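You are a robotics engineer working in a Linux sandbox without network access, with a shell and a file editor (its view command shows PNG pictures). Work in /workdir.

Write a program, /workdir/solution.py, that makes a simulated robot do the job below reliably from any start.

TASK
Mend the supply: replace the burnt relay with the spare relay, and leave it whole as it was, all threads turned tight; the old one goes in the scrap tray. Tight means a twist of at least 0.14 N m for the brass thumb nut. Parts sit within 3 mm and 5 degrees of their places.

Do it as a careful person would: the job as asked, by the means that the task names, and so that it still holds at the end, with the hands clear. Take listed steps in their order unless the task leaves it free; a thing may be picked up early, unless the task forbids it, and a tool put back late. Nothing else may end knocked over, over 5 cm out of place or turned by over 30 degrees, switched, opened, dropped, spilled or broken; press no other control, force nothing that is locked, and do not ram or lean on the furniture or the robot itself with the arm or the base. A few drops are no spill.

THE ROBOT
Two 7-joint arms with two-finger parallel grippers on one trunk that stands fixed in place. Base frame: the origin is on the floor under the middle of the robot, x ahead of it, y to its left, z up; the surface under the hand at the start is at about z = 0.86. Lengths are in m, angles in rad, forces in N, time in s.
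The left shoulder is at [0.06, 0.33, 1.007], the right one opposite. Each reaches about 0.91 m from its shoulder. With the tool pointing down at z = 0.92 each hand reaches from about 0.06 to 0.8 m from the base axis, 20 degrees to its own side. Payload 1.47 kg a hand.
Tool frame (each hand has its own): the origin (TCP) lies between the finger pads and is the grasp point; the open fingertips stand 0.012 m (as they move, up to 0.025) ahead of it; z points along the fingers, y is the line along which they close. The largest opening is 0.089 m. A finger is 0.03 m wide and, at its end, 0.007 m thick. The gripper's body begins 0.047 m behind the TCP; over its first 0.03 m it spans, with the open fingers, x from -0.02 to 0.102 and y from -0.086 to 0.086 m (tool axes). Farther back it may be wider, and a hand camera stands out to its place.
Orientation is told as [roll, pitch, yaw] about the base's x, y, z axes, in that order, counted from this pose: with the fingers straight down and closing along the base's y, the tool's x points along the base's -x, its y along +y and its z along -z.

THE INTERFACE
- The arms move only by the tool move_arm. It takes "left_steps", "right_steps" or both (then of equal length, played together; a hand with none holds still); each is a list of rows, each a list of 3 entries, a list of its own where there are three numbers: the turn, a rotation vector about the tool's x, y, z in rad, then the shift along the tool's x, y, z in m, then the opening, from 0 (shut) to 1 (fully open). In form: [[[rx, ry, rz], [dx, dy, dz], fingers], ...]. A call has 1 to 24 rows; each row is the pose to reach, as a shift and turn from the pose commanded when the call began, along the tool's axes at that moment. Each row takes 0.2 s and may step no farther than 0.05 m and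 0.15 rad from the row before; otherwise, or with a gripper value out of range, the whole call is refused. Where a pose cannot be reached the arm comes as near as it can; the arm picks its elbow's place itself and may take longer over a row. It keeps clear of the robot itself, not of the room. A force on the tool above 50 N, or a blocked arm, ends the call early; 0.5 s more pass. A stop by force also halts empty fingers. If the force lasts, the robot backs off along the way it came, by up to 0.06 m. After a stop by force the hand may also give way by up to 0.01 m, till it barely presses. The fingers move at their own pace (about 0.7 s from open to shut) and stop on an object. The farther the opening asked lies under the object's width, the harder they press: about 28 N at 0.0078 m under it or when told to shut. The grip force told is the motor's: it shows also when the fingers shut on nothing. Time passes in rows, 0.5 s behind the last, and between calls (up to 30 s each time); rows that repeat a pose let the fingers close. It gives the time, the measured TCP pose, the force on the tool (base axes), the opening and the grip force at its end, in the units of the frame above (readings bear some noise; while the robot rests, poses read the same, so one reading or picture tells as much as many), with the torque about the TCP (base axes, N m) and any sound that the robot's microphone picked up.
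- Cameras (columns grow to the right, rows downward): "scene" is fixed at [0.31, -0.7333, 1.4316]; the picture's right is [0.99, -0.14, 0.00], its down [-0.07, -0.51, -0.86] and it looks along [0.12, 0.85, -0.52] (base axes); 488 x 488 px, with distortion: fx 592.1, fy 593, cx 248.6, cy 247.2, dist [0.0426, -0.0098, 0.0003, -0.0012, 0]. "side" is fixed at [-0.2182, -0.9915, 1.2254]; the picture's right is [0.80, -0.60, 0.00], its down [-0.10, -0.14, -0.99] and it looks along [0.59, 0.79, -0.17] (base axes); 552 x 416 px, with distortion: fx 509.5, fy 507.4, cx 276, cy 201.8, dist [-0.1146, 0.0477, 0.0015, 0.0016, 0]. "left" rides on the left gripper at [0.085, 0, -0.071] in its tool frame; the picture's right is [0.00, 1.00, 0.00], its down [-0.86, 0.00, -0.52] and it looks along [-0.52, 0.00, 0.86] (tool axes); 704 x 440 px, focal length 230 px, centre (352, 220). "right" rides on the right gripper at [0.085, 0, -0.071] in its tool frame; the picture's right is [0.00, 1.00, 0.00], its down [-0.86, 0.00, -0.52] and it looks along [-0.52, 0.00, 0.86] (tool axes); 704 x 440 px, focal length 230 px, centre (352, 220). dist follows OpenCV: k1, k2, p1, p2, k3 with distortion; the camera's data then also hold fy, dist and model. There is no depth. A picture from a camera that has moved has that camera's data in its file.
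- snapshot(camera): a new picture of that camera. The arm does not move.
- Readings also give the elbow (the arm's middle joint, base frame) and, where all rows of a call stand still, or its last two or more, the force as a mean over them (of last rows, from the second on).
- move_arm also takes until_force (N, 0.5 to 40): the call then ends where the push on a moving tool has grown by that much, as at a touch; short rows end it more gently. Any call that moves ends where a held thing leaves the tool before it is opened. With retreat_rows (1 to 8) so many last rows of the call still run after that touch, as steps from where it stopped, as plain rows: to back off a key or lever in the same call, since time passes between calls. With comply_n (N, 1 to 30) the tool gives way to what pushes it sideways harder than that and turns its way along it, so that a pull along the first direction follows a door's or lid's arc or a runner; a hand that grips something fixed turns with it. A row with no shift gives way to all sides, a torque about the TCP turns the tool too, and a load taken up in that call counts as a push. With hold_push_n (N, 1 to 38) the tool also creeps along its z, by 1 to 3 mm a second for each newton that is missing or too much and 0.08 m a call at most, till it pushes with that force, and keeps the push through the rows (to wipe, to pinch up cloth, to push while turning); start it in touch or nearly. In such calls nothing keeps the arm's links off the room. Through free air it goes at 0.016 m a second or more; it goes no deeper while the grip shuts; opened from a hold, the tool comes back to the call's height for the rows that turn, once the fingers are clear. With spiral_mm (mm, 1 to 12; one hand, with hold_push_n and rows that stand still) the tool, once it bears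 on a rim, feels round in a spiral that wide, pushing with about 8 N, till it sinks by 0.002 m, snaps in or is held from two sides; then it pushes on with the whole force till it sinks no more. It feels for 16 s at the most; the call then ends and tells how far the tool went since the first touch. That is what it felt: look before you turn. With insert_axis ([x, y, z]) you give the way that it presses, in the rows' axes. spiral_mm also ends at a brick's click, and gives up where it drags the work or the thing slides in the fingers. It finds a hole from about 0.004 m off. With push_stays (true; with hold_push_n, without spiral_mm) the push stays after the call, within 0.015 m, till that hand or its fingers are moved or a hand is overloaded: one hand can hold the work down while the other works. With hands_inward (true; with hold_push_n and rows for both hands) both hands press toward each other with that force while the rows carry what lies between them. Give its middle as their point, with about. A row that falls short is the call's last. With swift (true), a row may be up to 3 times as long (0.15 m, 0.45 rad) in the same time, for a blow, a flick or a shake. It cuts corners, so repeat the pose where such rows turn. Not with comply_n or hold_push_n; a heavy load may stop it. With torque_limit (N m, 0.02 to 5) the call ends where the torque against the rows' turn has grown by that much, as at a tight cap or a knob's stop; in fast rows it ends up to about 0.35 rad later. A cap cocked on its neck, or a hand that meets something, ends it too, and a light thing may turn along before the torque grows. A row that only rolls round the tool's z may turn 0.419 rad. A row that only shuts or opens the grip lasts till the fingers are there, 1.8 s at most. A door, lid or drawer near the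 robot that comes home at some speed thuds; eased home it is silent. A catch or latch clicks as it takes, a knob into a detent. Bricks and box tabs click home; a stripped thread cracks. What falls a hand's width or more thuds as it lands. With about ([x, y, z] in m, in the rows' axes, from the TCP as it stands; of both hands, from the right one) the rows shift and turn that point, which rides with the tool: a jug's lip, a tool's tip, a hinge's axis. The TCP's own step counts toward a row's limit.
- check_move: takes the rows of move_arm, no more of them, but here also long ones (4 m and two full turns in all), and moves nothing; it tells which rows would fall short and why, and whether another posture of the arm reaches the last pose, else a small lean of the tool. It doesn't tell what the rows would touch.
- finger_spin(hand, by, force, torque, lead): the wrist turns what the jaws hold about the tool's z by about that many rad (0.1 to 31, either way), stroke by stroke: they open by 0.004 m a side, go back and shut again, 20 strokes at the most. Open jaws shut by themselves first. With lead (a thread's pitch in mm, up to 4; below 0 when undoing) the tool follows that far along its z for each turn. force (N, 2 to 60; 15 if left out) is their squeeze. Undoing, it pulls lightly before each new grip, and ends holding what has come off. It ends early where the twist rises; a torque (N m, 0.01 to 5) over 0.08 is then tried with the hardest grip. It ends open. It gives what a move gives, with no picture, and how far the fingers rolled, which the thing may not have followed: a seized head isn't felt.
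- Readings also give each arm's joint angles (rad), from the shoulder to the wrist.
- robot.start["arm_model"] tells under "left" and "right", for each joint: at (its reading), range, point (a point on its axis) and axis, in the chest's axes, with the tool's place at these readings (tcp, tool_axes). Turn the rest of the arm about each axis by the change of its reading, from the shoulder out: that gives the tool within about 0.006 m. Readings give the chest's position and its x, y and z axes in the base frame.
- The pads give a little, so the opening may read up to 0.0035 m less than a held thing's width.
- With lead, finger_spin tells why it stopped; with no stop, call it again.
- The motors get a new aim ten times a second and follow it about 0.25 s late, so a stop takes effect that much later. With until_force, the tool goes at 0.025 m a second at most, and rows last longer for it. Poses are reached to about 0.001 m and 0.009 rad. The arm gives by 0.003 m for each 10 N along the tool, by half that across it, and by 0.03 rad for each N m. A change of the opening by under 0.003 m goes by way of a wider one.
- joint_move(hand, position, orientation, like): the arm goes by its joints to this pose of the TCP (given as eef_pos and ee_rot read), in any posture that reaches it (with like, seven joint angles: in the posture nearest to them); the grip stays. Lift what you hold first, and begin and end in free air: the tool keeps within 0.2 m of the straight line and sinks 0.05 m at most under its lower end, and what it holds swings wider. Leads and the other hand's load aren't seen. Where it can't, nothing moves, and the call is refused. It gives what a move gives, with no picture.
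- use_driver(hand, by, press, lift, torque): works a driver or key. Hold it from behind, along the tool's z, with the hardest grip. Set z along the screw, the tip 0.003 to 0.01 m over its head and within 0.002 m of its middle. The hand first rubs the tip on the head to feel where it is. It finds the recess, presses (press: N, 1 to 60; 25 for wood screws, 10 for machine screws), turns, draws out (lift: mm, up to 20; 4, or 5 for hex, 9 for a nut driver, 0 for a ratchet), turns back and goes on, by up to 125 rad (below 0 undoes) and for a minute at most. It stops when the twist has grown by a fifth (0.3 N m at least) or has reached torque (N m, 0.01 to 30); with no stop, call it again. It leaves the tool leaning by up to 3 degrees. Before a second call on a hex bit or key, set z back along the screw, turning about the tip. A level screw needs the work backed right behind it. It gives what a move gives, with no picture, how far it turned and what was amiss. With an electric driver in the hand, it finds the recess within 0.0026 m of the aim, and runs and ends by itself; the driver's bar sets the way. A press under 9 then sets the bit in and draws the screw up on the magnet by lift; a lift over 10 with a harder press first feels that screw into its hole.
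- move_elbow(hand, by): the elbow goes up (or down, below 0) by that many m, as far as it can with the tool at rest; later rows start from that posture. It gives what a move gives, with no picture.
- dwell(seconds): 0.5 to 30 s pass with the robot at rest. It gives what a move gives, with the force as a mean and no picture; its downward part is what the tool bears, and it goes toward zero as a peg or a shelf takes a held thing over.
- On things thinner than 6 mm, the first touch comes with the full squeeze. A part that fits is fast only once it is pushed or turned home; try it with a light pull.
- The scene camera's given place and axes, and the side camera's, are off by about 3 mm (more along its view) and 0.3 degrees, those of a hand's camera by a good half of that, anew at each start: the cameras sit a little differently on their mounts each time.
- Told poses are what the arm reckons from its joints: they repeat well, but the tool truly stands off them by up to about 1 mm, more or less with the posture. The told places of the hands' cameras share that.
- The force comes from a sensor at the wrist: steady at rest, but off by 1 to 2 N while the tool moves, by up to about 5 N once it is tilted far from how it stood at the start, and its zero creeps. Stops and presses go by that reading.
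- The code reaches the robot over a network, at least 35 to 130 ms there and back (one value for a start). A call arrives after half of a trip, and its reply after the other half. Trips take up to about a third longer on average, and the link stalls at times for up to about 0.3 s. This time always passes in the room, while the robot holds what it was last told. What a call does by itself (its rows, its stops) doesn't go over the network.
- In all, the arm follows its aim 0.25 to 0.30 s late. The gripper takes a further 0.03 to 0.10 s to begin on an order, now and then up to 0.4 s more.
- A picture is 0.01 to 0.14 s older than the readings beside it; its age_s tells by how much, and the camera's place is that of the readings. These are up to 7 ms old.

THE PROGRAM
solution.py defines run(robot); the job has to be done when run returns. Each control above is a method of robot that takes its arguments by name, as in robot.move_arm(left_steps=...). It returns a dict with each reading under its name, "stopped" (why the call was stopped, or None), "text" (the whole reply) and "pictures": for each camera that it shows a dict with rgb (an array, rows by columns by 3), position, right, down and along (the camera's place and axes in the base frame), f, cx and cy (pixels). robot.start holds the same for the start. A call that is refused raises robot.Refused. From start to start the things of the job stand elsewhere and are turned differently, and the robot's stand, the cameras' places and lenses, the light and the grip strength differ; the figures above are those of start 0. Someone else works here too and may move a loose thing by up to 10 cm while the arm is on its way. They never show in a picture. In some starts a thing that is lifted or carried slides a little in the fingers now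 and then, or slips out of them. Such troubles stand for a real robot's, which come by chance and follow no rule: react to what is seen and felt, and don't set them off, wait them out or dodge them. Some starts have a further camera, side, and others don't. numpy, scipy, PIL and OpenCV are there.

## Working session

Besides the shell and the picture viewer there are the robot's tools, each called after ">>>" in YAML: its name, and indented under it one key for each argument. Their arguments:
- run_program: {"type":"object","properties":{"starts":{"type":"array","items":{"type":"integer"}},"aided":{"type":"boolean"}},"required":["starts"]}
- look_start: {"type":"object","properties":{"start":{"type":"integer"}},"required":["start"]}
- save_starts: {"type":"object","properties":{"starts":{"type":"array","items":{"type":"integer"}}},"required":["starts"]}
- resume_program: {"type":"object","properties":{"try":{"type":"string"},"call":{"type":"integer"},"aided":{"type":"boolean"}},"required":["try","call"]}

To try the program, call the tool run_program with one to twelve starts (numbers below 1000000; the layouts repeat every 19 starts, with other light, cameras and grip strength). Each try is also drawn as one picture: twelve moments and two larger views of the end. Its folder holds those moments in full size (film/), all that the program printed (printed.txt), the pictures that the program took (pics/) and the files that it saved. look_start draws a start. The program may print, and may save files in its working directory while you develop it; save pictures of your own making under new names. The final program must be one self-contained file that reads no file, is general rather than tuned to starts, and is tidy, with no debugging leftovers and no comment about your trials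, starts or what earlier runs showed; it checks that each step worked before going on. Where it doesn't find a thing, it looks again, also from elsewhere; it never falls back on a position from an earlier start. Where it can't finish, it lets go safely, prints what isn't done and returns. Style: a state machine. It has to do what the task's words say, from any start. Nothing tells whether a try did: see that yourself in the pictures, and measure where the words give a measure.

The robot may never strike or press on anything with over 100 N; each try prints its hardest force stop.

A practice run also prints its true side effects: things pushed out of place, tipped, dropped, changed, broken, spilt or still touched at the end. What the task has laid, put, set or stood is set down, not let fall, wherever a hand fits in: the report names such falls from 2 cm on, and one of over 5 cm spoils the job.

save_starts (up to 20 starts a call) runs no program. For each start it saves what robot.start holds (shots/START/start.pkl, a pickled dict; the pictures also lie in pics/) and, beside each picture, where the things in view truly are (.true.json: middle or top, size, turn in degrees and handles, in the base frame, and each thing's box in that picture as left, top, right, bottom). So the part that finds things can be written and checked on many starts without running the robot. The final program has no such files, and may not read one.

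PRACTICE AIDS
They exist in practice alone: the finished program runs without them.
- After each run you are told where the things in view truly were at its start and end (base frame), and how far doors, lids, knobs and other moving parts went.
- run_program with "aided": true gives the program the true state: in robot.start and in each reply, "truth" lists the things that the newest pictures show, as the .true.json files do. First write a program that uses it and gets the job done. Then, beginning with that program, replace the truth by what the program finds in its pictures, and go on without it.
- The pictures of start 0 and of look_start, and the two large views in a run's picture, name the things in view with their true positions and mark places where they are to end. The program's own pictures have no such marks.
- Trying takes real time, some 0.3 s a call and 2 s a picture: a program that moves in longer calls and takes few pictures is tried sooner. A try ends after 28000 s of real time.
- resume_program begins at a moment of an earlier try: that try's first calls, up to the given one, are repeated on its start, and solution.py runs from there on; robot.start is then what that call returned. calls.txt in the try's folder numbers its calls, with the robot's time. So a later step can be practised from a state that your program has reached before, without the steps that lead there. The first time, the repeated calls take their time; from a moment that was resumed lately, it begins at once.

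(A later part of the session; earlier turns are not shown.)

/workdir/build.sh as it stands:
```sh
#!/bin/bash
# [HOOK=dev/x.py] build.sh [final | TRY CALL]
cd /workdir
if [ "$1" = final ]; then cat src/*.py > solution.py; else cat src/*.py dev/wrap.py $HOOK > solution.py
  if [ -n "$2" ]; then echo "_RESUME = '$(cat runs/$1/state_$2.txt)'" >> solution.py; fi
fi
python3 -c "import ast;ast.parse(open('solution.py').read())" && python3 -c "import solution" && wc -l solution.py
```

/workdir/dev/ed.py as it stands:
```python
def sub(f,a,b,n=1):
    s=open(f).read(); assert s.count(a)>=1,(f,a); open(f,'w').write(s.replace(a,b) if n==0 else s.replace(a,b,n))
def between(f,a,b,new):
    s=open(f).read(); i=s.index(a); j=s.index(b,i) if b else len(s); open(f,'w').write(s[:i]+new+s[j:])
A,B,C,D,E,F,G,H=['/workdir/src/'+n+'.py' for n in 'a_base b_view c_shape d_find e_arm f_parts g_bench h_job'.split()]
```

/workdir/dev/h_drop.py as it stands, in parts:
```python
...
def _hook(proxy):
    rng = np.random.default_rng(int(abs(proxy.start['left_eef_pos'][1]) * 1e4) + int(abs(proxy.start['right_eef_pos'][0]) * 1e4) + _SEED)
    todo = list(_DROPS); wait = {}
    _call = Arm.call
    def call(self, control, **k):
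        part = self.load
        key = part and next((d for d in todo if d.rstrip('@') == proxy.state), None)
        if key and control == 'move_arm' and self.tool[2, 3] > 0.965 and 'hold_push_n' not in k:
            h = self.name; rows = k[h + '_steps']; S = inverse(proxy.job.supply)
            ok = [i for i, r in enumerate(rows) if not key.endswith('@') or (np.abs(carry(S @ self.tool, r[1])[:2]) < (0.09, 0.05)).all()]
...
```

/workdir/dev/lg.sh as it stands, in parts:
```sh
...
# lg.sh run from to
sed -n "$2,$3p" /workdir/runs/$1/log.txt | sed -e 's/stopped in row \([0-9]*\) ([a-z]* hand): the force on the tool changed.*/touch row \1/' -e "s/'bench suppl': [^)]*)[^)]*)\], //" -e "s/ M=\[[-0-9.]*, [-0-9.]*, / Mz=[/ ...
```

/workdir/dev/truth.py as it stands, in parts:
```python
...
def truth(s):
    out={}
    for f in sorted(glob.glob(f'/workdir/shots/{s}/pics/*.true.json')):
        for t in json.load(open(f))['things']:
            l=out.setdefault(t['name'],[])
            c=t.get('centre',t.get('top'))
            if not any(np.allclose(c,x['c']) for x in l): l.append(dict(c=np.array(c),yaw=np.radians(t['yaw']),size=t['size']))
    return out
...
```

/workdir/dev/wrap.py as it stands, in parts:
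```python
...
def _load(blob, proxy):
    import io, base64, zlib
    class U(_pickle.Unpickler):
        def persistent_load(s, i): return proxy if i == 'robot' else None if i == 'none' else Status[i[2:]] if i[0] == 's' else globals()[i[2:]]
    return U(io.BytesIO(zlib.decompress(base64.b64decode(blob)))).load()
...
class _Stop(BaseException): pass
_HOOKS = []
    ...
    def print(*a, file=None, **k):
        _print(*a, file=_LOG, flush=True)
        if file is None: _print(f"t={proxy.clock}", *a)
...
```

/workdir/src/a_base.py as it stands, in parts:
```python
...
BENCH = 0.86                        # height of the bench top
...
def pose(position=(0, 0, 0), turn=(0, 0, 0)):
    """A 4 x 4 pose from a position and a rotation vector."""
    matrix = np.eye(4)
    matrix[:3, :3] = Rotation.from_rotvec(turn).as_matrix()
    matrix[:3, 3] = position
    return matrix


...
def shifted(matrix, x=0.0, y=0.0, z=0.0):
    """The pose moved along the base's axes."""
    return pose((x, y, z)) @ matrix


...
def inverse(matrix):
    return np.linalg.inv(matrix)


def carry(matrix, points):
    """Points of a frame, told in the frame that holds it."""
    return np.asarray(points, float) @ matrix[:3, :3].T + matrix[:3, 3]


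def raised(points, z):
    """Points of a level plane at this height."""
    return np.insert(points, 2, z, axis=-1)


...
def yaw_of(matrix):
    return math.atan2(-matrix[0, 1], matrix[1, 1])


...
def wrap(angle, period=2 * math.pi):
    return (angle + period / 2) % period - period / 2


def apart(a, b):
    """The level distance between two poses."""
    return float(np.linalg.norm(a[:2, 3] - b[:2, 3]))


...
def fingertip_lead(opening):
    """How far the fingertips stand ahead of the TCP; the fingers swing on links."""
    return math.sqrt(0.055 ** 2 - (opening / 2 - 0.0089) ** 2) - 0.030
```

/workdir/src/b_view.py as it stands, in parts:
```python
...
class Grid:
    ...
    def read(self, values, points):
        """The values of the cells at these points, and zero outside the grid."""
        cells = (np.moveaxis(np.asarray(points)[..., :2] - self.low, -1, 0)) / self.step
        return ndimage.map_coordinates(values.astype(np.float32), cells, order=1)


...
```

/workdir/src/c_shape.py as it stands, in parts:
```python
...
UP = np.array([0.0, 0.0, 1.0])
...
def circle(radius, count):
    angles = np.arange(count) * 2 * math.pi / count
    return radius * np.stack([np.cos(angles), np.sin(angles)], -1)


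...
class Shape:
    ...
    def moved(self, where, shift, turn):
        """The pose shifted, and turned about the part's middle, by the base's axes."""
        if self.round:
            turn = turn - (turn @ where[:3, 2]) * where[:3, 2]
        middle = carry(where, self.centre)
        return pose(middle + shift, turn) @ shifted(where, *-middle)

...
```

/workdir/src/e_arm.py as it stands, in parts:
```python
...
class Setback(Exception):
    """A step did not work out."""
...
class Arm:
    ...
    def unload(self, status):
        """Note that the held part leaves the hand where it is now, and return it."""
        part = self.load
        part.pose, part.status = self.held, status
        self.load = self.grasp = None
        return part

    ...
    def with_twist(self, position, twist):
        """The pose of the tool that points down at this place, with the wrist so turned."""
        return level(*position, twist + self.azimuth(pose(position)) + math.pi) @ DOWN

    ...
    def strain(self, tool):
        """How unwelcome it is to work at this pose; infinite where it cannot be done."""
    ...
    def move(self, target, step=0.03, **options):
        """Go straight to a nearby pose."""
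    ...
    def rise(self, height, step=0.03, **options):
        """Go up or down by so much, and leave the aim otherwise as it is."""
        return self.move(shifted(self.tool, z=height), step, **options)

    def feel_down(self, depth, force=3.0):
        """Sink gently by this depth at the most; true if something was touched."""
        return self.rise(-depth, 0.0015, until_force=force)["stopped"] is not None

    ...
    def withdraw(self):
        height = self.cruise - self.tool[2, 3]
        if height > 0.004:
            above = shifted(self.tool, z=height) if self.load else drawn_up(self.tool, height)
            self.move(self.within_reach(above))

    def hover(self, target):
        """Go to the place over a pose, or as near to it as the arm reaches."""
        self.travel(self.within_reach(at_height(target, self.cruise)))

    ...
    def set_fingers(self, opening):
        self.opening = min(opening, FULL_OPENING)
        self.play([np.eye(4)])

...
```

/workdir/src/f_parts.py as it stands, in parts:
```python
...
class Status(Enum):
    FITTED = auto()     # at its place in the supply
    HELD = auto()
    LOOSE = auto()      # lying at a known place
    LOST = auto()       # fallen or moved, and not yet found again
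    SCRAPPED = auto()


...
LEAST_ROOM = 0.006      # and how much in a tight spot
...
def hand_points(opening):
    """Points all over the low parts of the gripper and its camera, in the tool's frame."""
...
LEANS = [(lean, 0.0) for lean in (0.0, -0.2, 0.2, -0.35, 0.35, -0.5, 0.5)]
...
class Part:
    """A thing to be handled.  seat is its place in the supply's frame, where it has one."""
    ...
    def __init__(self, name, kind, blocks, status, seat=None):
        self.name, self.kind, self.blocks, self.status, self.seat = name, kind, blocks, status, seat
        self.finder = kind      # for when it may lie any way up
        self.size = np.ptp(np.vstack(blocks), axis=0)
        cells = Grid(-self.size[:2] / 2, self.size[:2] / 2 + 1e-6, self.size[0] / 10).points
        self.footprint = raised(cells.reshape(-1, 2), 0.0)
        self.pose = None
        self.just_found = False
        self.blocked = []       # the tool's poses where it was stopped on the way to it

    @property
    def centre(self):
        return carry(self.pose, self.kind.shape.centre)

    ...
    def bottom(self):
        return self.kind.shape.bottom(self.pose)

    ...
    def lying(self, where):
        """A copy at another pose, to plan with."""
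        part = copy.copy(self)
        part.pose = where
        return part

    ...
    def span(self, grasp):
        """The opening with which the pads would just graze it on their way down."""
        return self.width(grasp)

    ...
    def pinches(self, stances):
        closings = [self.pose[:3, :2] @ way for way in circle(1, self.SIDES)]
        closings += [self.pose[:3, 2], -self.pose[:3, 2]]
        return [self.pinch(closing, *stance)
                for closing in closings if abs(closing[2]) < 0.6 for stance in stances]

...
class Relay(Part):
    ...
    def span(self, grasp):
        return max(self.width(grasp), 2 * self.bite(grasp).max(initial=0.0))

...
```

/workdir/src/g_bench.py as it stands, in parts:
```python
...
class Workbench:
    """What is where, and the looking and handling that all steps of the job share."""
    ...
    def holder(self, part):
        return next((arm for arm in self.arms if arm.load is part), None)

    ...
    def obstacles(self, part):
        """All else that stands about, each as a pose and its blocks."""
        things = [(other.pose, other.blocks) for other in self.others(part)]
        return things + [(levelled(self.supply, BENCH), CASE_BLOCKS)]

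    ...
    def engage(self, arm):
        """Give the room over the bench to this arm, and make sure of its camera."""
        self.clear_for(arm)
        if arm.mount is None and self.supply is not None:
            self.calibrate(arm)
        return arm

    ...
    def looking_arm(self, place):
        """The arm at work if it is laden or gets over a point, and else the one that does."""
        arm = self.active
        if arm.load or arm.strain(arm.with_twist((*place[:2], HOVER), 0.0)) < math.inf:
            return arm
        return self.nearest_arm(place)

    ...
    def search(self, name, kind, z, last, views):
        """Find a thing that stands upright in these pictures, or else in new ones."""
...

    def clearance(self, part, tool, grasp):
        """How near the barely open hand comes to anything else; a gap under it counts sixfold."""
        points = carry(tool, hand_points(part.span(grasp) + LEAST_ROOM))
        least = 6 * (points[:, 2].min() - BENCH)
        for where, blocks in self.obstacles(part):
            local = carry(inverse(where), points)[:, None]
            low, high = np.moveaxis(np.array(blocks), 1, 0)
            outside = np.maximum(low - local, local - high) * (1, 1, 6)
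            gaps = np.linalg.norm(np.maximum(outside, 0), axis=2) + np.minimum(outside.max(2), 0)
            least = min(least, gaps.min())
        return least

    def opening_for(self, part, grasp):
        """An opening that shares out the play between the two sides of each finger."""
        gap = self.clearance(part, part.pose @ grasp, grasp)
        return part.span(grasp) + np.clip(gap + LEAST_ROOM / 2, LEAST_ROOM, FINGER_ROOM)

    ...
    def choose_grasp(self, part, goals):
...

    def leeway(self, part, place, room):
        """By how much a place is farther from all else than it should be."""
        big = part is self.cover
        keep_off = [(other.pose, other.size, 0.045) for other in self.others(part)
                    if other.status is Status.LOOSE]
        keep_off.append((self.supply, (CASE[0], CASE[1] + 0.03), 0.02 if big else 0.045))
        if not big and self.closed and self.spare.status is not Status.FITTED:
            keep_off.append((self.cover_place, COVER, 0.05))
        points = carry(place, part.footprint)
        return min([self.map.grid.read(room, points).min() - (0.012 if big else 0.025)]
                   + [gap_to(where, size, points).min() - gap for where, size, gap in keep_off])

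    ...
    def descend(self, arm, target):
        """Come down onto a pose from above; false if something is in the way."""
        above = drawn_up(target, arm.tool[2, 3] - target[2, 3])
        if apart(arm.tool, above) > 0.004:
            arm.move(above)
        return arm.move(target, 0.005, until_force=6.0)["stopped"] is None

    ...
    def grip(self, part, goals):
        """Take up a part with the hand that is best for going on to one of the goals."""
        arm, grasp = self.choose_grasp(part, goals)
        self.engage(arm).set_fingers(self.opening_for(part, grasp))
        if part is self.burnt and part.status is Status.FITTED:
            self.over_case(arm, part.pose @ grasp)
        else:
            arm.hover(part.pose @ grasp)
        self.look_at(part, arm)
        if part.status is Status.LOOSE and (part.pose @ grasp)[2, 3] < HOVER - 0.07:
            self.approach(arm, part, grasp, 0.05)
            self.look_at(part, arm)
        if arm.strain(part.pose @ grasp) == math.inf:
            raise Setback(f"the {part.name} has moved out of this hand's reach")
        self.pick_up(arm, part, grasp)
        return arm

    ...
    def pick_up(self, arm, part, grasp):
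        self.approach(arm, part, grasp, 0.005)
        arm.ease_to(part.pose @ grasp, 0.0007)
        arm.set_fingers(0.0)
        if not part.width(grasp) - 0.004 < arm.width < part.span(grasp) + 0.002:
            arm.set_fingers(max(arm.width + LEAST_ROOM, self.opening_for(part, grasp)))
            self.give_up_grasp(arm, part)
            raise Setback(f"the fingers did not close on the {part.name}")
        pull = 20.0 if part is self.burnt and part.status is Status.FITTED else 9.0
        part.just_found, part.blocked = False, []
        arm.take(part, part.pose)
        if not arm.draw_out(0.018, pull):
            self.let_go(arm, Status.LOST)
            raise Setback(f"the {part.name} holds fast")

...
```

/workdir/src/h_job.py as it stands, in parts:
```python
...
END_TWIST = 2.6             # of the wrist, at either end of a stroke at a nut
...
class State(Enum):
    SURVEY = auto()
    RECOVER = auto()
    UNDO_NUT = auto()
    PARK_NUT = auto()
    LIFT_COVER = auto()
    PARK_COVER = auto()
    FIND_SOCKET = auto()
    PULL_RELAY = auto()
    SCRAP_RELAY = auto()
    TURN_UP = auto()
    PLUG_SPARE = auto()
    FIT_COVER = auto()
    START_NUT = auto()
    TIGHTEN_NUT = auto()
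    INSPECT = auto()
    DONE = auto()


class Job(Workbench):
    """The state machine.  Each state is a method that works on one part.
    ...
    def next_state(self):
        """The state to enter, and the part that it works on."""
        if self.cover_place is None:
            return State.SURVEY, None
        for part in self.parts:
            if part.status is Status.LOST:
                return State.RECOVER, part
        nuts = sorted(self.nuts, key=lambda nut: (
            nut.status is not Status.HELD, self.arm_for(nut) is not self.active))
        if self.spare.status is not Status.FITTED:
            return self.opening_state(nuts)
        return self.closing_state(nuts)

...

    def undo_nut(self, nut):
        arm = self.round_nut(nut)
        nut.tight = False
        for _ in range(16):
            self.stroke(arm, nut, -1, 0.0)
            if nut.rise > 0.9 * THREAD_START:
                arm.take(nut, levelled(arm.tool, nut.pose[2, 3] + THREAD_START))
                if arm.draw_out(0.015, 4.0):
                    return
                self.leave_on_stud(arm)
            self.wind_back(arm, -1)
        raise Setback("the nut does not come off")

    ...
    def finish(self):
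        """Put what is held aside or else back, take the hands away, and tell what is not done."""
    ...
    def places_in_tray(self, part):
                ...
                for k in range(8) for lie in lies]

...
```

```bash
cd /workdir && python3 - <<'E'
exec(open('dev/ed.py').read())
sub(F,'''    LOST = auto()       # fallen''','''    WEDGED = auto()     # lying where the fingers do not get round it
    LOST = auto()       # fallen''')
sub(F,'''        self.blocked = []       # the tool's poses where it was stopped on the way to it
''','''        self.blocked = []       # the tool's poses where it was stopped on the way to it
        self.drags = 0          # since it was last in a hand
''')
between(G,'''    def clearance(self, part, tool, grasp):''','''    def opening_for(''','''    def gaps(self, part, points):
        """How near each point comes to anything but the part; a gap under it counts sixfold."""
        least = 6 * (points[:, 2] - BENCH)
        for where, blocks in self.obstacles(part):
            local = carry(inverse(where), points)[:, None]
            low, high = np.moveaxis(np.array(blocks), 1, 0)
            outside = np.maximum(low - local, local - high) * (1, 1, 6)
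            gaps = np.linalg.norm(np.maximum(outside, 0), axis=2) + np.minimum(outside.max(2), 0)
            least = np.minimum(least, gaps.min(1))
        return least

    def clearance(self, part, tool, grasp):
        """How near the barely open hand comes to anything else."""
        return self.gaps(part, carry(tool, hand_points(part.span(grasp) + LEAST_ROOM))).min()

''')
sub(G,'''    def leeway(self, part, place, room):''','''    def way_out(self, part):
        """The short level move that leaves the most room round a part that is wedged."""
        shape = part.kind.shape

        def worth(where):
            room = max(self.clearance(part, where @ grasp, grasp)
                       for grasp in part.lying(where).pinches(LEANS[:1]))
            way = np.linspace(carry(part.pose, shape.corners), carry(where, shape.corners), 4)
            clashes = self.gaps(part, way.reshape(-1, 3) + 0.003 * UP) < -0.0005
            return min(room, 0.01) - 0.3 * clashes.mean()

        shifts = raised(np.vstack([circle(0.015, 12), circle(0.03, 16)]), 0.0)
        places = (shape.moved(part.pose, shift, turn * UP)
                  for shift in shifts for turn in (0.0, -0.5, 0.5))
        return max(places, key=worth) @ inverse(part.pose)

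    def leeway(self, part, place, room):''')
sub(G,'''        arm, grasp = self.choose_grasp(part, goals)
        self.engage(arm).set''','''        arm, grasp = self.choose_grasp(part, goals)
        cramped = self.clearance(part, part.pose @ grasp, grasp) < 0.0015
        if cramped and part.just_found and part is not self.cover and part.drags < 3:
            part.status = Status.WEDGED
            raise Setback(f"there is no room for the fingers round the {part.name}")
        self.engage(arm).set''')
sub(G,'''        part.just_found, part.blocked = False, []''','''        part.just_found, part.blocked, part.drags = False, [], 0''')
sub(H,'''    RECOVER = auto()
''','''    RECOVER = auto()
    DRAG_CLEAR = auto()
''')
sub(H,'''                return State.RECOVER, part
''','''                return State.RECOVER, part
            if part.status is Status.WEDGED:
                return State.DRAG_CLEAR, part
''')
sub(H,'''    def undo_nut(self, nut):''','''    def drag_clear(self, part):
        """Lay the shut fingertips on a part, and draw it to where they will get round it."""
        part.status, part.blocked, part.drags = Status.LOST, [], part.drags + 1
        arm, change = self.engage(self.looking_arm(part.centre)), self.way_out(part)
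        height = carry(part.pose, part.kind.shape.corners)[:, 2].max() + fingertip_lead(0.0)
        fingers = hand_points(0.0)

        def cost(start):
            return 100 * apart(start, pose(part.centre)) + sum(
                arm.strain(tool) - 400 * min(0.008, self.gaps(part, carry(tool, fingers)).min())
                for tool in (start, change @ start))

        spots = raised(part.centre[:2] + np.vstack([(0, 0), circle(0.007, 8)]), height)
        start = min((arm.with_twist(spot, twist) for spot in spots
                     for twist in np.linspace(-END_TWIST, END_TWIST, 27)), key=cost)
        arm.set_fingers(0.0)
        arm.hover(start)
        if self.descend(arm, shifted(start, z=0.008)) and arm.feel_down(0.02):
            arm.move(change @ arm.tool, 0.003, hold_push_n=3.0)
        arm.withdraw()

    def undo_nut(self, nut):''')
E
cat > dev/h_stop.py <<'E'

def _hook(proxy):
    Part.drags = 0
    _rec = Job.recover
    def recover(self, part):
        try: _rec(self, part)
        finally:
            name = [n for n in proxy.truth if part.name.split()[0] in n and 'case' not in n][0]
            c = min(proxy.truth[name], key=lambda t: math.dist(t[0], part.centre))
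            print(f"  ->{part.status.name[:4]} tilt {math.degrees(math.acos(min(1, max(-1, part.pose[2, 2])))):.0f}/{c[2]} z{c[0][2]} err {1000 * math.dist(c[0], part.centre):.0f} at {np.round(1000 * carry(inverse(self.supply), c[0])[:2])} yaw {c[1]}")
    Job.recover = recover
    _way = Workbench.way_out
    def way(self, part):
        r = _way(self, part); print('  way', np.round(1000 * carry(inverse(self.supply), [part.centre, carry(r, part.centre)])[:, :2]).tolist(), round(math.degrees(yaw_of(r)))); return r
    Workbench.way_out = way
    _up = Workbench.pick_up
    def up(self, arm, part, grasp):
        _up(self, arm, part, grasp); arm.withdraw(); print('PICKED'); self.finish(); raise _Stop
    Workbench.pick_up = up
_HOOKS.append(_hook)
E
HOOK=dev/h_stop.py ./build.sh 046_start124 212
```

```text
2352 solution.py
```

>>> resume_program:
  try: "046_start124"
  call: 212
  aided: true

```text
start 124: the program ran to its end; ended at 877 s after 207 calls; force stops 0; side effects: none; picture: runs/047_start124/film.png
truly, at the start (base frame, m): bench supply case middle [0.452, 0.062, 0.898], turned -22.0 degrees; supply cover middle [0.455, 0.069, 0.935], turned -22.0 degrees; spare relay middle [0.34, -0.177, 0.881], turned 102.0 degrees; brass thumb nut middle [0.376, 0.101, 0.933], turned -22.0 degrees; brass thumb nut middle [0.535, 0.037, 0.933], turned -22.0 degrees; burnt relay middle [0.489, 0.056, 0.894], turned -22.0 degrees; scrap top [0.399, 0.28, 0.864], turned -90.0 degrees; scrap tray middle [0.399, 0.28, 0.875], turned -90.0 degrees; supply leaflet middle [0.725, 0.233, 0.993], turned -91.0 degrees
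truly, at the end (base frame, m): bench supply case middle [0.477, 0.08, 0.898], turned -14.0 degrees; supply cover middle [0.479, 0.088, 0.935], turned -14.0 degrees; spare relay middle [0.34, -0.177, 0.881], turned 102.0 degrees; brass thumb nut middle [0.343, -0.062, 0.866], turned 103.0 degrees; brass thumb nut middle [0.562, 0.067, 0.933], turned -4.0 degrees; burnt relay middle [0.514, 0.079, 0.894], turned -14.0 degrees; scrap top [0.399, 0.28, 0.864], turned -90.0 degrees; scrap tray middle [0.399, 0.28, 0.875], turned -90.0 degrees
t=358.6 SCRAP_RELAY: there is no room for the fingers round the burnt relay.
t=358.6   way [[-1.0, 39.0], [21.0, 60.0]] 0
t=544.1   ->LOST tilt 180/0 z0.894 err 53 at [51. 31.] yaw -14.0
t=544.1 RECOVER: the burnt relay is nowhere to be seen.
t=868.0   ->LOST tilt 180/0 z0.894 err 53 at [51. 31.] yaw -14.0
t=868.0 RECOVER: the burnt relay is nowhere to be seen.
t=877.4 Not done: the burnt relay is not in the scrap tray; the spare relay is not plugged in; the cover is not on; a thumb nut is not tight.
```

```bash
cd /workdir && cat > dev/t_drag.py <<'E'
import sys,glob,time
for _f in sorted(glob.glob('/workdir/src/*.py'))+['/workdir/dev/wrap.py']: exec(compile(open(_f).read(),_f,'exec'))
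Part.drags=0
for a in sys.argv[1:]:
    run,call=a.split(':')
    d,_,_,_=_load(open(f'/workdir/runs/{run}/state_{call}.txt').read(),None); job=Job.__new__(Job); job.__dict__.update(d)
    part=job.burnt if job.burnt.status is not Status.SCRAPPED else job.spare
    S=inverse(job.supply)
    for k in range(3):
        t=time.time(); arm,g=job.choose_grasp(part,job.places_in_tray(part)); c=job.clearance(part,part.pose@g,g)
        print(a,'at',np.round(1000*carry(S,part.centre)),'q',part.quarters,'yaw',round(math.degrees(yaw_of(S@part.pose))),f'clear {1000*c:.1f}',f'{time.time()-t:.1f}s')
        if c>0.0015: break
        t=time.time(); part.pose=job.way_out(part)@part.pose; print(f'   way {time.time()-t:.1f}s')
E
python3 - <<'E'
exec(open('/workdir/dev/ed.py').read())
sub(G,"min(room, 0.01) - 0.3 * clashes.mean()","min(room, 0.01) - 2 * clashes.mean()")
E
python3 dev/t_drag.py 046_start124:212 046_start122:232 046_start122:296 046_start122:334
```

```text
046_start124:212 at [-1. 39. 27.] q 2 yaw -85 clear -0.4 5.5s
   way 0.7s
046_start124:212 at [14. 37. 27.] q 2 yaw -85 clear 7.9 5.5s
046_start122:232 at [ 56. -30.  32.] q 0 yaw -92 clear -0.4 4.4s
   way 0.7s
046_start122:232 at [ 27. -37.  32.] q 0 yaw -92 clear 8.2 5.0s
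046_start122:296 at [18. 35. 20.] q 1 yaw 165 clear 0.5 2.4s
   way 0.7s
046_start122:296 at [33. 39. 20.] q 1 yaw 165 clear 7.6 2.3s
046_start122:334 at [14. 35. 21.] q 1 yaw 168 clear -1.3 2.4s
   way 0.6s
046_start122:334 at [29. 31. 21.] q 1 yaw -164 clear 9.8 2.2s
```

```bash
cd /workdir && cat > dev/h_wedge.py <<'E'

def _hook(proxy):
    rng = np.random.default_rng(int(abs(proxy.start['left_eef_pos'][1]) * 1e4) + int(abs(proxy.start['right_eef_pos'][0]) * 1e4))
    Job.MOST_VISITS = 99; count = [0]
    _rec = Job.recover
    def recover(self, part):
        try: _rec(self, part)
        finally:
            name = [n for n in proxy.truth if part.name.split()[0] in n and 'case' not in n][0]
            c = min(proxy.truth[name], key=lambda t: math.dist(t[0], part.centre))
            print(f"{part.status.name[:3]} {math.degrees(math.acos(min(1, max(-1, part.pose[2, 2])))):.0f}/{c[2]} e{1000 * math.dist(c[0], part.centre):.0f} {np.round(1000 * carry(inverse(self.supply), c[0])).astype(int)}")
    Job.recover = recover
    _way = Workbench.way_out
    def way(self, part):
        r = _way(self, part); print('way', np.round(1000 * carry(inverse(self.supply), carry(r, part.centre))[:2]).astype(int), round(math.degrees(yaw_of(r)))); return r
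    Workbench.way_out = way
    def scrap(self, relay):
        arm = self.holder(relay) or self.grip(relay, self.places_in_tray(relay))
        arm.withdraw(); count[0] += 1
        if count[0] > 6 or proxy.clock > 1500:
            print('END'); self.finish(); raise _Stop
        p = carry(self.supply, (rng.uniform(-0.03, 0.07), rng.choice((-1, 1)) * rng.uniform(0.03, 0.042), 0))
        c = carry(arm.held, relay.kind.shape.centre); low = relay.kind.shape.bottom(arm.held)
        arm.move(shifted(arm.tool, *(p - c)[:2]), 0.015)
        arm.rise(0.93 - low, until_force=4.0)
        arm.unload(Status.LOST); arm.set_fingers(arm.width + 0.008); arm.withdraw(); print('DROP')
    Job.scrap_relay = scrap
    global print
    _p = print
    def print(*a, **k):
        if a and isinstance(a[0], str) and 'file' not in k: a = (a[0].replace('SCRAP_RELAY: ', '').replace('there is no room for the fingers round the burnt relay', 'WEDGED').replace(' the burnt relay', '')[:40],) + a[1:]
        _p(*a, **k)
_HOOKS.append(_hook)
E
HOOK=dev/h_wedge.py ./build.sh
```

```text
2364 solution.py
```

>>> run_program:
  starts: [130,131,132,133,134,135]
  aided: true

```text
start 130: the program ran to its end; ended at 804 s after 428 calls; force stops 0; side effects: none; picture: runs/048_start130/film.png
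truly, at the start (base frame, m): bench supply case middle [0.528, 0.025, 0.898], turned -60.0 degrees; supply cover middle [0.535, 0.029, 0.935], turned -60.0 degrees; spare relay middle [0.619, -0.222, 0.881], turned -117.0 degrees; brass thumb nut middle [0.492, 0.103, 0.933], turned -60.0 degrees; brass thumb nut middle [0.577, -0.046, 0.933], turned -60.0 degrees; scrap top [0.499, 0.33, 0.864], turned -90.0 degrees; scrap tray middle [0.499, 0.33, 0.875], turned -90.0 degrees
truly, at the end (base frame, m): bench supply case middle [0.528, 0.024, 0.898], turned -61.0 degrees; supply cover middle [0.47, -0.268, 0.871], turned -81.0 degrees; spare relay middle [0.619, -0.222, 0.881], turned -117.0 degrees; brass thumb nut middle [0.406, 0.163, 0.866], turned 116.0 degrees; brass thumb nut middle [0.423, -0.079, 0.866], turned -146.0 degrees; burnt relay middle [0.375, 0.017, 0.874], turned -134.0 degrees; scrap top [0.499, 0.33, 0.864], turned -90.0 degrees; scrap tray middle [0.499, 0.33, 0.875], turned -90.0 degrees
t=323.7 DROP
t=344.8 LOO 0/0 e4 [13 36 31]
t=397.4 DROP
t=422.2 LOO 0/0 e5 [63 38 31]
t=470.1 DROP
t=495.9 LOO 0/0 e5 [12 34 31]
t=544.3 DROP
t=566.2 LOO 0/0 e4 [ 44 -42  31]
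t=617.9 DROP
t=648.4 LOO 90/90 e4 [ 25 -32  24]
t=700.4 DROP
t=725.6 LOO 90/90 e1 [60 23 24]
t=778.1 END
t=803.8 Not done: is not in the scrap tray; the

start 131: the program ran to its end; ended at 1013 s after 515 calls; force stops 0; side effects: none; picture: runs/048_start131/film.png
truly, at the start (base frame, m): bench supply case middle [0.543, -0.058, 0.898], turned -111.0 degrees; supply cover middle [0.55, -0.061, 0.935], turned -111.0 degrees; spare relay middle [0.579, -0.277, 0.881], turned -13.0 degrees; brass thumb nut middle [0.581, 0.019, 0.933], turned -111.0 degrees; brass thumb nut middle [0.519, -0.142, 0.933], turned -111.0 degrees; burnt relay middle [0.537, -0.095, 0.894], turned -111.0 degrees; scrap top [0.499, 0.23, 0.864], turned -90.0 degrees; scrap tray middle [0.499, 0.23, 0.875], turned -90.0 degrees
truly, at the end (base frame, m): bench supply case middle [0.542, -0.058, 0.898], turned -111.0 degrees; supply cover middle [0.487, -0.445, 0.871], turned -106.0 degrees; spare relay middle [0.579, -0.277, 0.881], turned -13.0 degrees; brass thumb nut middle [0.421, 0.05, 0.866], turned 104.0 degrees; brass thumb nut middle [0.455, -0.222, 0.866], turned -106.0 degrees; burnt relay middle [0.556, -0.136, 0.88], turned 69.0 degrees; scrap top [0.499, 0.23, 0.864], turned -90.0 degrees; scrap tray middle [0.499, 0.23, 0.875], turned -90.0 degrees
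t=318.3 DROP
t=343.1 LOO 0/0 e2 [ -4 -30  32]
t=395.0 DROP
t=421.1 LOO 0/0 e2 [29 34 32]
t=470.8 DROP
t=497.0 LOO 0/0 e2 [44 36 32]
t=544.6 DROP
t=566.6 LOO 90/90 e4 [37 27 21]
t=615.1 the fingers did not close on.
t=647.3 LOO 90/90 e4 [45 32 21]
t=696.0 the fingers did not close on.
t=735.7 LOO 122/90 e5 [65 29 21]
t=735.7 WEDGED.
t=735.7 way [75 40] 0
t=810.4 LOO 90/90 e5 [65 29 21]
t=810.4 WEDGED.
t=810.4 way [55 30] 0
t=876.0 LOO 90/90 e4 [53 32 21]
t=934.7 the fingers did not close on.
t=972.5 LOO 90/90 e5 [67 32 21]
t=1012.7 Not done: is not in the scrap tray; the

start 132: the program ran to its end; ended at 1094 s after 541 calls; force stops 0; side effects: none; picture: runs/048_start132/film.png
truly, at the start (base frame, m): bench supply case middle [0.48, -0.033, 0.898], turned -80.0 degrees; supply cover middle [0.488, -0.031, 0.935], turned -80.0 degrees; spare relay middle [0.418, -0.2, 0.881], turned 167.0 degrees; brass thumb nut middle [0.473, 0.053, 0.933], turned -80.0 degrees; brass thumb nut middle [0.503, -0.116, 0.933], turned -80.0 degrees; burnt relay middle [0.494, -0.067, 0.894], turned -80.0 degrees; scrap top [0.399, 0.18, 0.864], turned -90.0 degrees; scrap tray middle [0.399, 0.18, 0.875], turned -90.0 degrees
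truly, at the end (base frame, m): bench supply case middle [0.478, -0.034, 0.898], turned -81.0 degrees; supply cover middle [0.487, -0.333, 0.871], turned -136.0 degrees; spare relay middle [0.418, -0.2, 0.881], turned 167.0 degrees; brass thumb nut middle [0.326, -0.03, 0.866], turned 106.0 degrees; brass thumb nut middle [0.341, -0.127, 0.866], turned -121.0 degrees; burnt relay middle [0.313, 0.037, 0.87], turned -124.0 degrees; scrap top [0.399, 0.18, 0.864], turned -90.0 degrees; scrap tray middle [0.399, 0.18, 0.875], turned -90.0 degrees
t=228.4 PARK_NUT: the nut slipped out of the fin
t=246.3 LOO 0/0 e2 [-70  26  72]
t=363.8 DROP
t=383.3 LOO 131/49 e3 [33 22 30]
t=440.9 DROP
t=460.3 LOO 90/90 e4 [43 35 20]
t=520.2 DROP
t=570.7 LOO 90/90 e4 [29 -8 30]
t=598.0 DROP
t=620.1 LOO 90/90 e4 [ -4 -24  20]
t=671.5 the fingers did not close on.
t=690.6 LOO 90/90 e3 [ -4 -28  20]
t=690.6 WEDGED.
t=690.6 way [1 5] 0
t=755.8 LOO 90/90 e3 [ 1 -2 20]
t=808.2 the fingers did not close on.
t=827.4 LOO 90/90 e3 [ 0 -2 20]
t=884.0 DROP
t=964.6 LOO 114/114 e4 [12  4 31]
t=991.1 DROP
t=1013.6 LOO 90/90 e3 [ 3 17 20]
t=1064.7 END
t=1093.9 Not done: is not in the scrap tray; the

start 133: the program ran to its end; ended at 684 s after 337 calls; force stops 0; side effects: none; picture: runs/048_start133/film.png
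truly, at the start (base frame, m): bench supply case middle [0.492, -0.072, 0.898], turned -112.0 degrees; supply cover middle [0.499, -0.075, 0.935], turned -112.0 degrees; spare relay middle [0.47, -0.222, 0.881], turned 164.0 degrees; brass thumb nut middle [0.531, 0.005, 0.933], turned -112.0 degrees; brass thumb nut middle [0.467, -0.155, 0.933], turned -112.0 degrees; burnt relay middle [0.486, -0.108, 0.894], turned -112.0 degrees; scrap top [0.399, 0.13, 0.864], turned -90.0 degrees; scrap tray middle [0.399, 0.13, 0.875], turned -90.0 degrees; supply leaflet middle [0.746, 0.048, 0.993], turned -91.0 degrees
truly, at the end (base frame, m): bench supply case middle [0.491, -0.072, 0.898], turned -112.0 degrees; supply cover middle [0.484, -0.4, 0.871], turned -144.0 degrees; spare relay middle [0.47, -0.222, 0.881], turned 164.0 degrees; brass thumb nut middle [0.342, -0.015, 0.866], turned 107.0 degrees; brass thumb nut middle [0.373, -0.238, 0.866], turned -104.0 degrees; burnt relay middle [0.506, -0.079, 0.884], turned -119.0 degrees; scrap top [0.399, 0.13, 0.864], turned -90.0 degrees
t=296.2 DROP
t=319.0 LOO 90/90 e2 [ 8 19 25]
t=364.4 something bars the way to.
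t=381.7 LOO 90/90 e3 [ 7 18 25]
t=422.3 something bars the way to.
t=444.9 LOO 90/90 e2 [ 7 18 25]
t=497.2 the fingers did not close on.
t=514.8 LOO 90/90 e2 [ 5 20 25]
t=562.3 the fingers did not close on.
t=584.9 LOO 90/90 e3 [ 6 23 25]
t=584.9 WEDGED.
t=584.9 way [ 2 11] 0
t=646.9 LOO 90/90 e3 [ 3  9 25]
t=683.8 Not done: is not in the scrap tray; the

start 134: the program ran to its end; ended at 1441 s after 709 calls; force stops 0; side effects: none; picture: runs/048_start134/film.png
truly, at the start (base frame, m): bench supply case middle [0.553, 0.048, 0.898], turned -97.0 degrees; supply cover middle [0.561, 0.047, 0.935], turned -97.0 degrees; spare relay middle [0.547, 0.199, 0.881], turned -158.0 degrees; brass thumb nut middle [0.571, 0.132, 0.933], turned -97.0 degrees; brass thumb nut middle [0.551, -0.039, 0.933], turned -97.0 degrees; scrap top [0.449, 0.33, 0.864], turned -90.0 degrees; scrap tray middle [0.449, 0.33, 0.875], turned -90.0 degrees
truly, at the end (base frame, m): bench supply case middle [0.509, 0.138, 0.898], turned -90.0 degrees; supply cover middle [0.486, -0.206, 0.871], turned -119.0 degrees; spare relay middle [0.541, 0.253, 0.881], turned 176.0 degrees; brass thumb nut middle [0.406, 0.16, 0.866], turned 32.0 degrees; brass thumb nut middle [0.39, -0.03, 0.866], turned -79.0 degrees; burnt relay middle [0.556, 0.141, 0.884], turned 146.0 degrees; scrap top [0.449, 0.33, 0.864], turned -90.0 degrees; scrap tray middle [0.449, 0.33, 0.875], turned -90.0 degrees
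t=329.0 DROP
t=346.4 LOO 90/90 e5 [39 44 24]
t=398.8 DROP
t=453.2 LOO 90/90 e4 [ 62 -24  24]
t=482.7 DROP
t=500.6 LOO 90/90 e5 [-35  36  64]
t=550.2 DROP
t=568.3 LOO 90/90 e3 [63 28 20]
t=568.3 WEDGED.
t=568.3 way [51 40] 0
t=634.0 LOO 90/90 e4 [57 39 20]
t=634.0 WEDGED.
t=634.0 way [68 39] 0
t=700.1 LOO 90/90 e3 [69 39 20]
t=700.1 WEDGED.
t=700.1 way [35 35] 0
t=763.1 LOO 90/90 e4 [40 35 20]
t=816.9 DROP
t=839.6 LOO 95/90 e30 [84 17 23]
t=888.1 the burnt relay holds fast.
t=910.9 LOO 94/90 e12 [84 18 23]
t=967.5 the burnt relay holds fast.
t=995.1 LOO 90/90 e6 [85 20 23]
t=1053.3 DROP
t=1072.3 LOO 90/90 e4 [-76  -5  24]
t=1072.3 WEDGED.
t=1072.3 way [-100  -24] 0
t=1135.7 LOO 28/90 e19 [-92 -13  24]
t=1174.2 something bars the way to.
t=1302.8 LOS 28/90 e22 [-92 -13  24]
t=1302.8 RECOVER: is nowhere to be seen.
t=1431.5 LOS 28/90 e22 [-92 -13  24]
t=1431.5 RECOVER: is nowhere to be seen.
t=1441.4 Not done: is not in the scrap tray; the

start 135: the program ran to its end; ended at 1321 s after 626 calls; force stops 0; side effects: none; picture: runs/048_start135/film.png
truly, at the start (base frame, m): bench supply case middle [0.64, -0.042, 0.898], turned -104.0 degrees; supply cover middle [0.647, -0.044, 0.935], turned -104.0 degrees; spare relay middle [0.674, -0.328, 0.881], turned -143.0 degrees; brass thumb nut middle [0.668, 0.039, 0.933], turned -104.0 degrees; brass thumb nut middle [0.627, -0.128, 0.933], turned -104.0 degrees; scrap top [0.599, 0.18, 0.864], turned -90.0 degrees; scrap tray middle [0.599, 0.18, 0.875], turned -90.0 degrees
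truly, at the end (base frame, m): bench supply case middle [0.615, -0.056, 0.898], turned -114.0 degrees; supply cover middle [0.55, -0.302, 0.871], turned -86.0 degrees; spare relay middle [0.674, -0.328, 0.881], turned -143.0 degrees; brass thumb nut middle [0.519, 0.051, 0.866], turned 25.0 degrees; brass thumb nut middle [0.502, -0.046, 0.866], turned -89.0 degrees; burnt relay middle [0.596, -0.131, 0.884], turned -24.0 degrees; scrap top [0.599, 0.18, 0.864], turned -90.0 degrees
t=344.1 DROP
t=377.5 LOO 90/90 e3 [ 43 -28  26]
t=422.6 something bars the way to.
t=440.9 LOO 90/90 e3 [ 43 -28  26]
t=497.2 DROP
t=520.0 LOO 90/90 e4 [ 76 -10  22]
t=575.9 DROP
t=599.2 LOO 90/90 e4 [ 96 -27  26]
t=658.3 the burnt relay holds fast.
t=820.0 LOO 90/91 e3 [102 -29  26]
t=875.7 the burnt relay holds fast.
t=952.8 LOO 150/91 e33 [101 -29  26]
t=1000.1 the burnt relay holds fast.
t=1018.2 LOO 90/91 e3 [100 -30  26]
t=1077.2 the burnt relay holds fast.
t=1207.4 LOO 90/91 e3 [ 99 -31  26]
t=1262.2 the burnt relay holds fast.
t=1284.4 LOO 90/91 e3 [ 99 -31  26]
t=1320.8 Not done: is not in the scrap tray; the
```

```bash
cd /workdir && ./build.sh final; cat > /tmp/sh.py <<'E'
import sys,re
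run,a,b=sys.argv[1],float(sys.argv[2]),float(sys.argv[3]); on=False; last=None
for ln in open(f'/workdir/runs/{run}/log.txt'):
    m=re.search(r' t=([\d.]+)',ln)
    if m: on=a<=float(m.group(1))<=b
    if not on: continue
    if 'SNAP' in ln:
        c=re.search(r"'bench suppl': \[\((\[.*?\], \S+),",ln); r=re.search(r"'burnt relay': \[\((.*?)\)",ln)
        s=(c and c.group(1), r and r.group(1))
        if s!=last and all(s): print('   TRUE',*s); last=s
    elif ' joint ' in ln or ln.startswith('      >') or 'lying_at' in ln or 'locate' in ln or "'o': 35.0" in ln: pass
    else: print(re.sub(r"np.float64|'| M=\[.*?\]| g=.*|move_ |rz.: \S+ ",'',ln.rstrip())[:150])
E
python3 /tmp/sh.py 048_start135 520 665; echo; for s in 134 135; do grep -o "t=[0-9.]* SNAP.*'bench suppl': \[(\[[^]]*\], [-0-9.]*" runs/048_start$s/log.txt | sed -e 's/SNAP.*suppl//' | awk '{k=$3 $4 $6; if(k!=p) print; p=k}' | tr '\n' ';' | cut -c1-900; echo; done
```

```text
2209 solution.py
   TRUE [0.638, -0.041, 0.898], -105.0 [0.621, -0.114, 0.88], -105.0, 90
    examine burnt relay [ 0.623 -0.115  0.891] -> [0.6014 -0.1087 0.8798 yaw 162.43 tilt 90.00]
LOO 90/90 e4 [ 76 -10  22]
=== SCRAP_RELAY burnt relay t=520.0 call 283
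    grasp burnt relay right [0.0267 -0.0028 0.0210 yaw -101.46 tilt 78.54] clear 2.2
  284 t=551.2 r {n: 1, d: [0.0, 0.0, 0.0], o: (47.5)} p=[0.6156, -0.133, 1.0047] r=[-0.002, 0.0, 1.208] F=[-0.1, 0.3, 0.1] w=0.0476
    near THE_BURNT from [0.6014 -0.1087 0.8798 yaw 162.43 tilt 90.00] -> [0.6014 -0.1093 0.8798 yaw 163.96 tilt 90.00] s=0.83 n=60 d=0.18
  288 t=557.7 r {n: 1, d: [-1.1, -15.1, -2.9], o: (47.5)} p=[0.6067, -0.1085, 0.9846] r=[0.195, -0.204, -1.846] F=[0.2, -0.2, 0.0] w=0.0476
  289 t=559.5 r {until_force: 6.0, n: 6, d: [5.9, 0.8, 28.2], o: (47.5)} p=[0.6132, -0.1103, 0.9562] r=[0.201, -0.201, -1.857] F=[-0.3, 0.1, 0.6] w=0.
    near THE_BURNT from [0.6014 -0.1093 0.8798 yaw 163.96 tilt 90.00] -> [0.6015 -0.1102 0.8798 yaw 164.39 tilt 90.00] s=0.73 n=71 d=0.17
  292 t=563.6 r {until_force: 6.0, n: 10, d: [8.7, -0.2, 45.3], o: (47.5)} p=[0.6222, -0.1122, 0.9113] r=[0.201, -0.2, -1.84] F=[-0.4, 0.2, 0.2] w=0.0
  293 t=564.4 r {n: 1, d: [-0.6, -0.4, 0.9], o: (47.5)} p=[0.6216, -0.1139, 0.9107] r=[0.201, -0.2, -1.84] F=[0.1, 0.3, 0.3] w=0.0476
  294 t=565.3 r {n: 1, d: [1.4, -0.1, 2.0], o: (47.5)} p=[0.6223, -0.1122, 0.9091] r=[0.199, -0.201, -1.848] F=[0.2, -0.1, 2.0] w=0.0476
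  295 t=566.1 r {n: 1, d: [-0.3, -0.1, 2.8], o: (47.5)} p=[0.6225, -0.1127, 0.9086] r=[0.194, -0.196, -1.841] F=[1.0, 0.9, 4.7] w=0.0471
  296 t=567.7 r {n: 1, d: [0.0, 0.0, 0.0], o: 0.0} p=[0.6223, -0.1138, 0.9073] r=[0.195, -0.196, -1.843] F=[-0.2, 0.0, 2.8] w=0.0421
  297 t=570.3 r {until_force: 9.0, n: 10, d: [-3.5, 3.4, -17.3], o: 0.0} p=[0.6219, -0.1142, 0.9238] r=[0.197, -0.196, -1.843] F=[-0.1, 0.0, -0.2] w=0
  298 t=571.5 r {n: 3, d: [-13.0, 12.8, -64.1], o: 0.0} p=[0.6197, -0.111, 0.9831] r=[0.183, -0.201, -1.832] F=[1.6, 4.4, -13.9] w=0.0421
  299 t=572.6 r {n: 2, d: [10.7, -24.8, -6.8], o: 0.0} p=[0.5997, -0.0967, 0.9905] r=[0.194, -0.196, -1.845] F=[0.1, -0.7, -9.4] w=0.0421
  300 t=574.1 r {until_force: 4.0, n: 1, d: [3.0, -2.9, 14.8], o: 0.0} p=[0.6003, -0.0962, 0.9819] r=[0.197, -0.194, -1.843] F=[0.2, 0.3, -0.3] w=0.04
  301 t=575.9 r {n: 1, d: [0.0, 0.0, 0.0], o: 50.1} p=[0.6, -0.0966, 0.982] r=[0.195, -0.196, -1.843] F=[0.0, 0.3, 0.0] w=0.0504
DROP
=== RECOVER burnt relay t=575.9 call 301
   TRUE [0.615, -0.06, 0.898], -112.0 [0.6, -0.129, 0.884], -18.0, 90
    examine burnt relay [ 0.604 -0.131  0.899] -> [0.6068 -0.1099 0.8838 yaw -71.17 tilt 90.00]
LOO 90/90 e4 [ 96 -27  26]
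=== SCRAP_RELAY burnt relay t=599.2 call 321
    grasp burnt relay right [-0.0040 0.0291 0.0270 yaw 11.46 tilt 78.54] clear 3.7
  322 t=630.4 r {n: 1, d: [0.0, 0.0, 0.0], o: (48.2)} p=[0.5959, -0.1487, 1.0048] r=[0.0, 0.0, 1.195] F=[-0.1, 0.2, 0.0] w=0.0481
    near THE_BURNT from [0.6068 -0.1099 0.8838 yaw -71.17 tilt 90.00] -> [0.6039 -0.1163 0.8838 yaw -75.57 tilt 90.00] s=0.64 n=51 d=0.24
  326 t=638.8 r {n: 1, d: [2.7, -20.8, -4.7], o: (48.2)} p=[0.585, -0.1537, 0.9843] r=[0.204, -0.208, -0.396] F=[-0.2, 0.2, -0.1] w=0.0481
  327 t=640.4 r {until_force: 6.0, n: 5, d: [5.1, 0.6, 21.4], o: (48.2)} p=[0.5858, -0.1488, 0.9632] r=[0.199, -0.201, -0.394] F=[-0.4, 0.1, 0.3] w=0.
    near THE_BURNT from [0.6039 -0.1163 0.8838 yaw -75.57 tilt 90.00] -> NONE
  330 t=644.3 r {until_force: 6.0, n: 10, d: [9.0, -0.0, 45.5], o: (48.2)} p=[0.5895, -0.1402, 0.9178] r=[0.201, -0.19, -0.394] F=[-0.2, 0.1, 0.5] w=0
  331 t=645.2 r {n: 1, d: [0.1, -0.3, 0.9], o: (48.2)} p=[0.5897, -0.1401, 0.9166] r=[0.199, -0.203, -0.394] F=[-0.3, -0.1, 0.2] w=0.0481
  332 t=646.0 r {n: 1, d: [0.5, -0.3, 1.7], o: (48.2)} p=[0.5896, -0.1402, 0.9151] r=[0.199, -0.203, -0.394] F=[-0.1, 0.1, 0.1] w=0.0481
  333 t=646.8 r {n: 1, d: [0.5, 0.1, 2.3], o: (48.2)} p=[0.5896, -0.1401, 0.9133] r=[0.199, -0.203, -0.403] F=[0.0, 0.0, 1.1] w=0.0483
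  334 t=652.5 r {n: 1, d: [0.0, 0.0, 0.0], o: 0.0} p=[0.5888, -0.142, 0.9131] r=[0.199, -0.199, -0.398] F=[-2.9, -3.5, 1.5] w=0.0389
  335 t=654.2 r {until_force: 9.0, n: 10, d: [-3.6, 3.5, -17.3], o: 0.0} p=[0.5881, -0.1414, 0.9133] r=[0.197, -0.197, -0.401] F=[-4.5, -3.0, -3.7] w=
  336 t=655.2 r {n: 1, d: [-0.8, -0.3, 0.3], o: 0.0} p=[0.5887, -0.1414, 0.9135] r=[0.195, -0.196, -0.398] F=[-6.2, -3.2, -2.9] w=0.0384
  337 t=657.0 r {n: 1, d: [0.0, 0.0, 0.0], o: 52.4} p=[0.5889, -0.1413, 0.9138] r=[0.196, -0.197, -0.398] F=[-0.2, 0.0, 0.1] w=0.0531
  338 t=658.3 r {n: 3, d: [-14.5, -0.0, -71.1], o: 52.4} p=[0.5846, -0.1537, 0.9855] r=[0.201, -0.202, -0.4] F=[0.0, -0.2, -0.2] w=0.0531
the burnt relay holds fast.
=== RECOVER burnt relay t=658.3 call 338
   TRUE [0.615, -0.06, 0.898], -113.0 [0.597, -0.135, 0.884], -22.0, 91

t=16.1 ': [([0.553, 0.048, 0.898], -97.0;t=248.1 ': [([0.552, 0.048, 0.898], -97.0;t=329.0 ': [([0.551, 0.049, 0.898], -98.0;t=1053.3 ': [([0.515, 0.126, 0.898], -95.0;t=1116.5 ': [([0.509, 0.138, 0.898], -90.0;

t=18.7 ': [([0.64, -0.042, 0.898], -104.0;t=127.4 ': [([0.64, -0.043, 0.898], -104.0;t=254.2 ': [([0.64, -0.042, 0.898], -104.0;t=344.1 ': [([0.638, -0.041, 0.898], -105.0;t=575.9 ': [([0.615, -0.06, 0.898], -112.0;t=658.3 ': [([0.615, -0.06, 0.898], -113.0;t=875.7 ': [([0.615, -0.059, 0.898], -113.0;t=1000.1 ': [([0.616, -0.057, 0.898], -114.0;t=1077.2 ': [([0.615, -0.057, 0.898], -114.0;t=1262.2 ': [([0.615, -0.056, 0.898], -114.0;
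```

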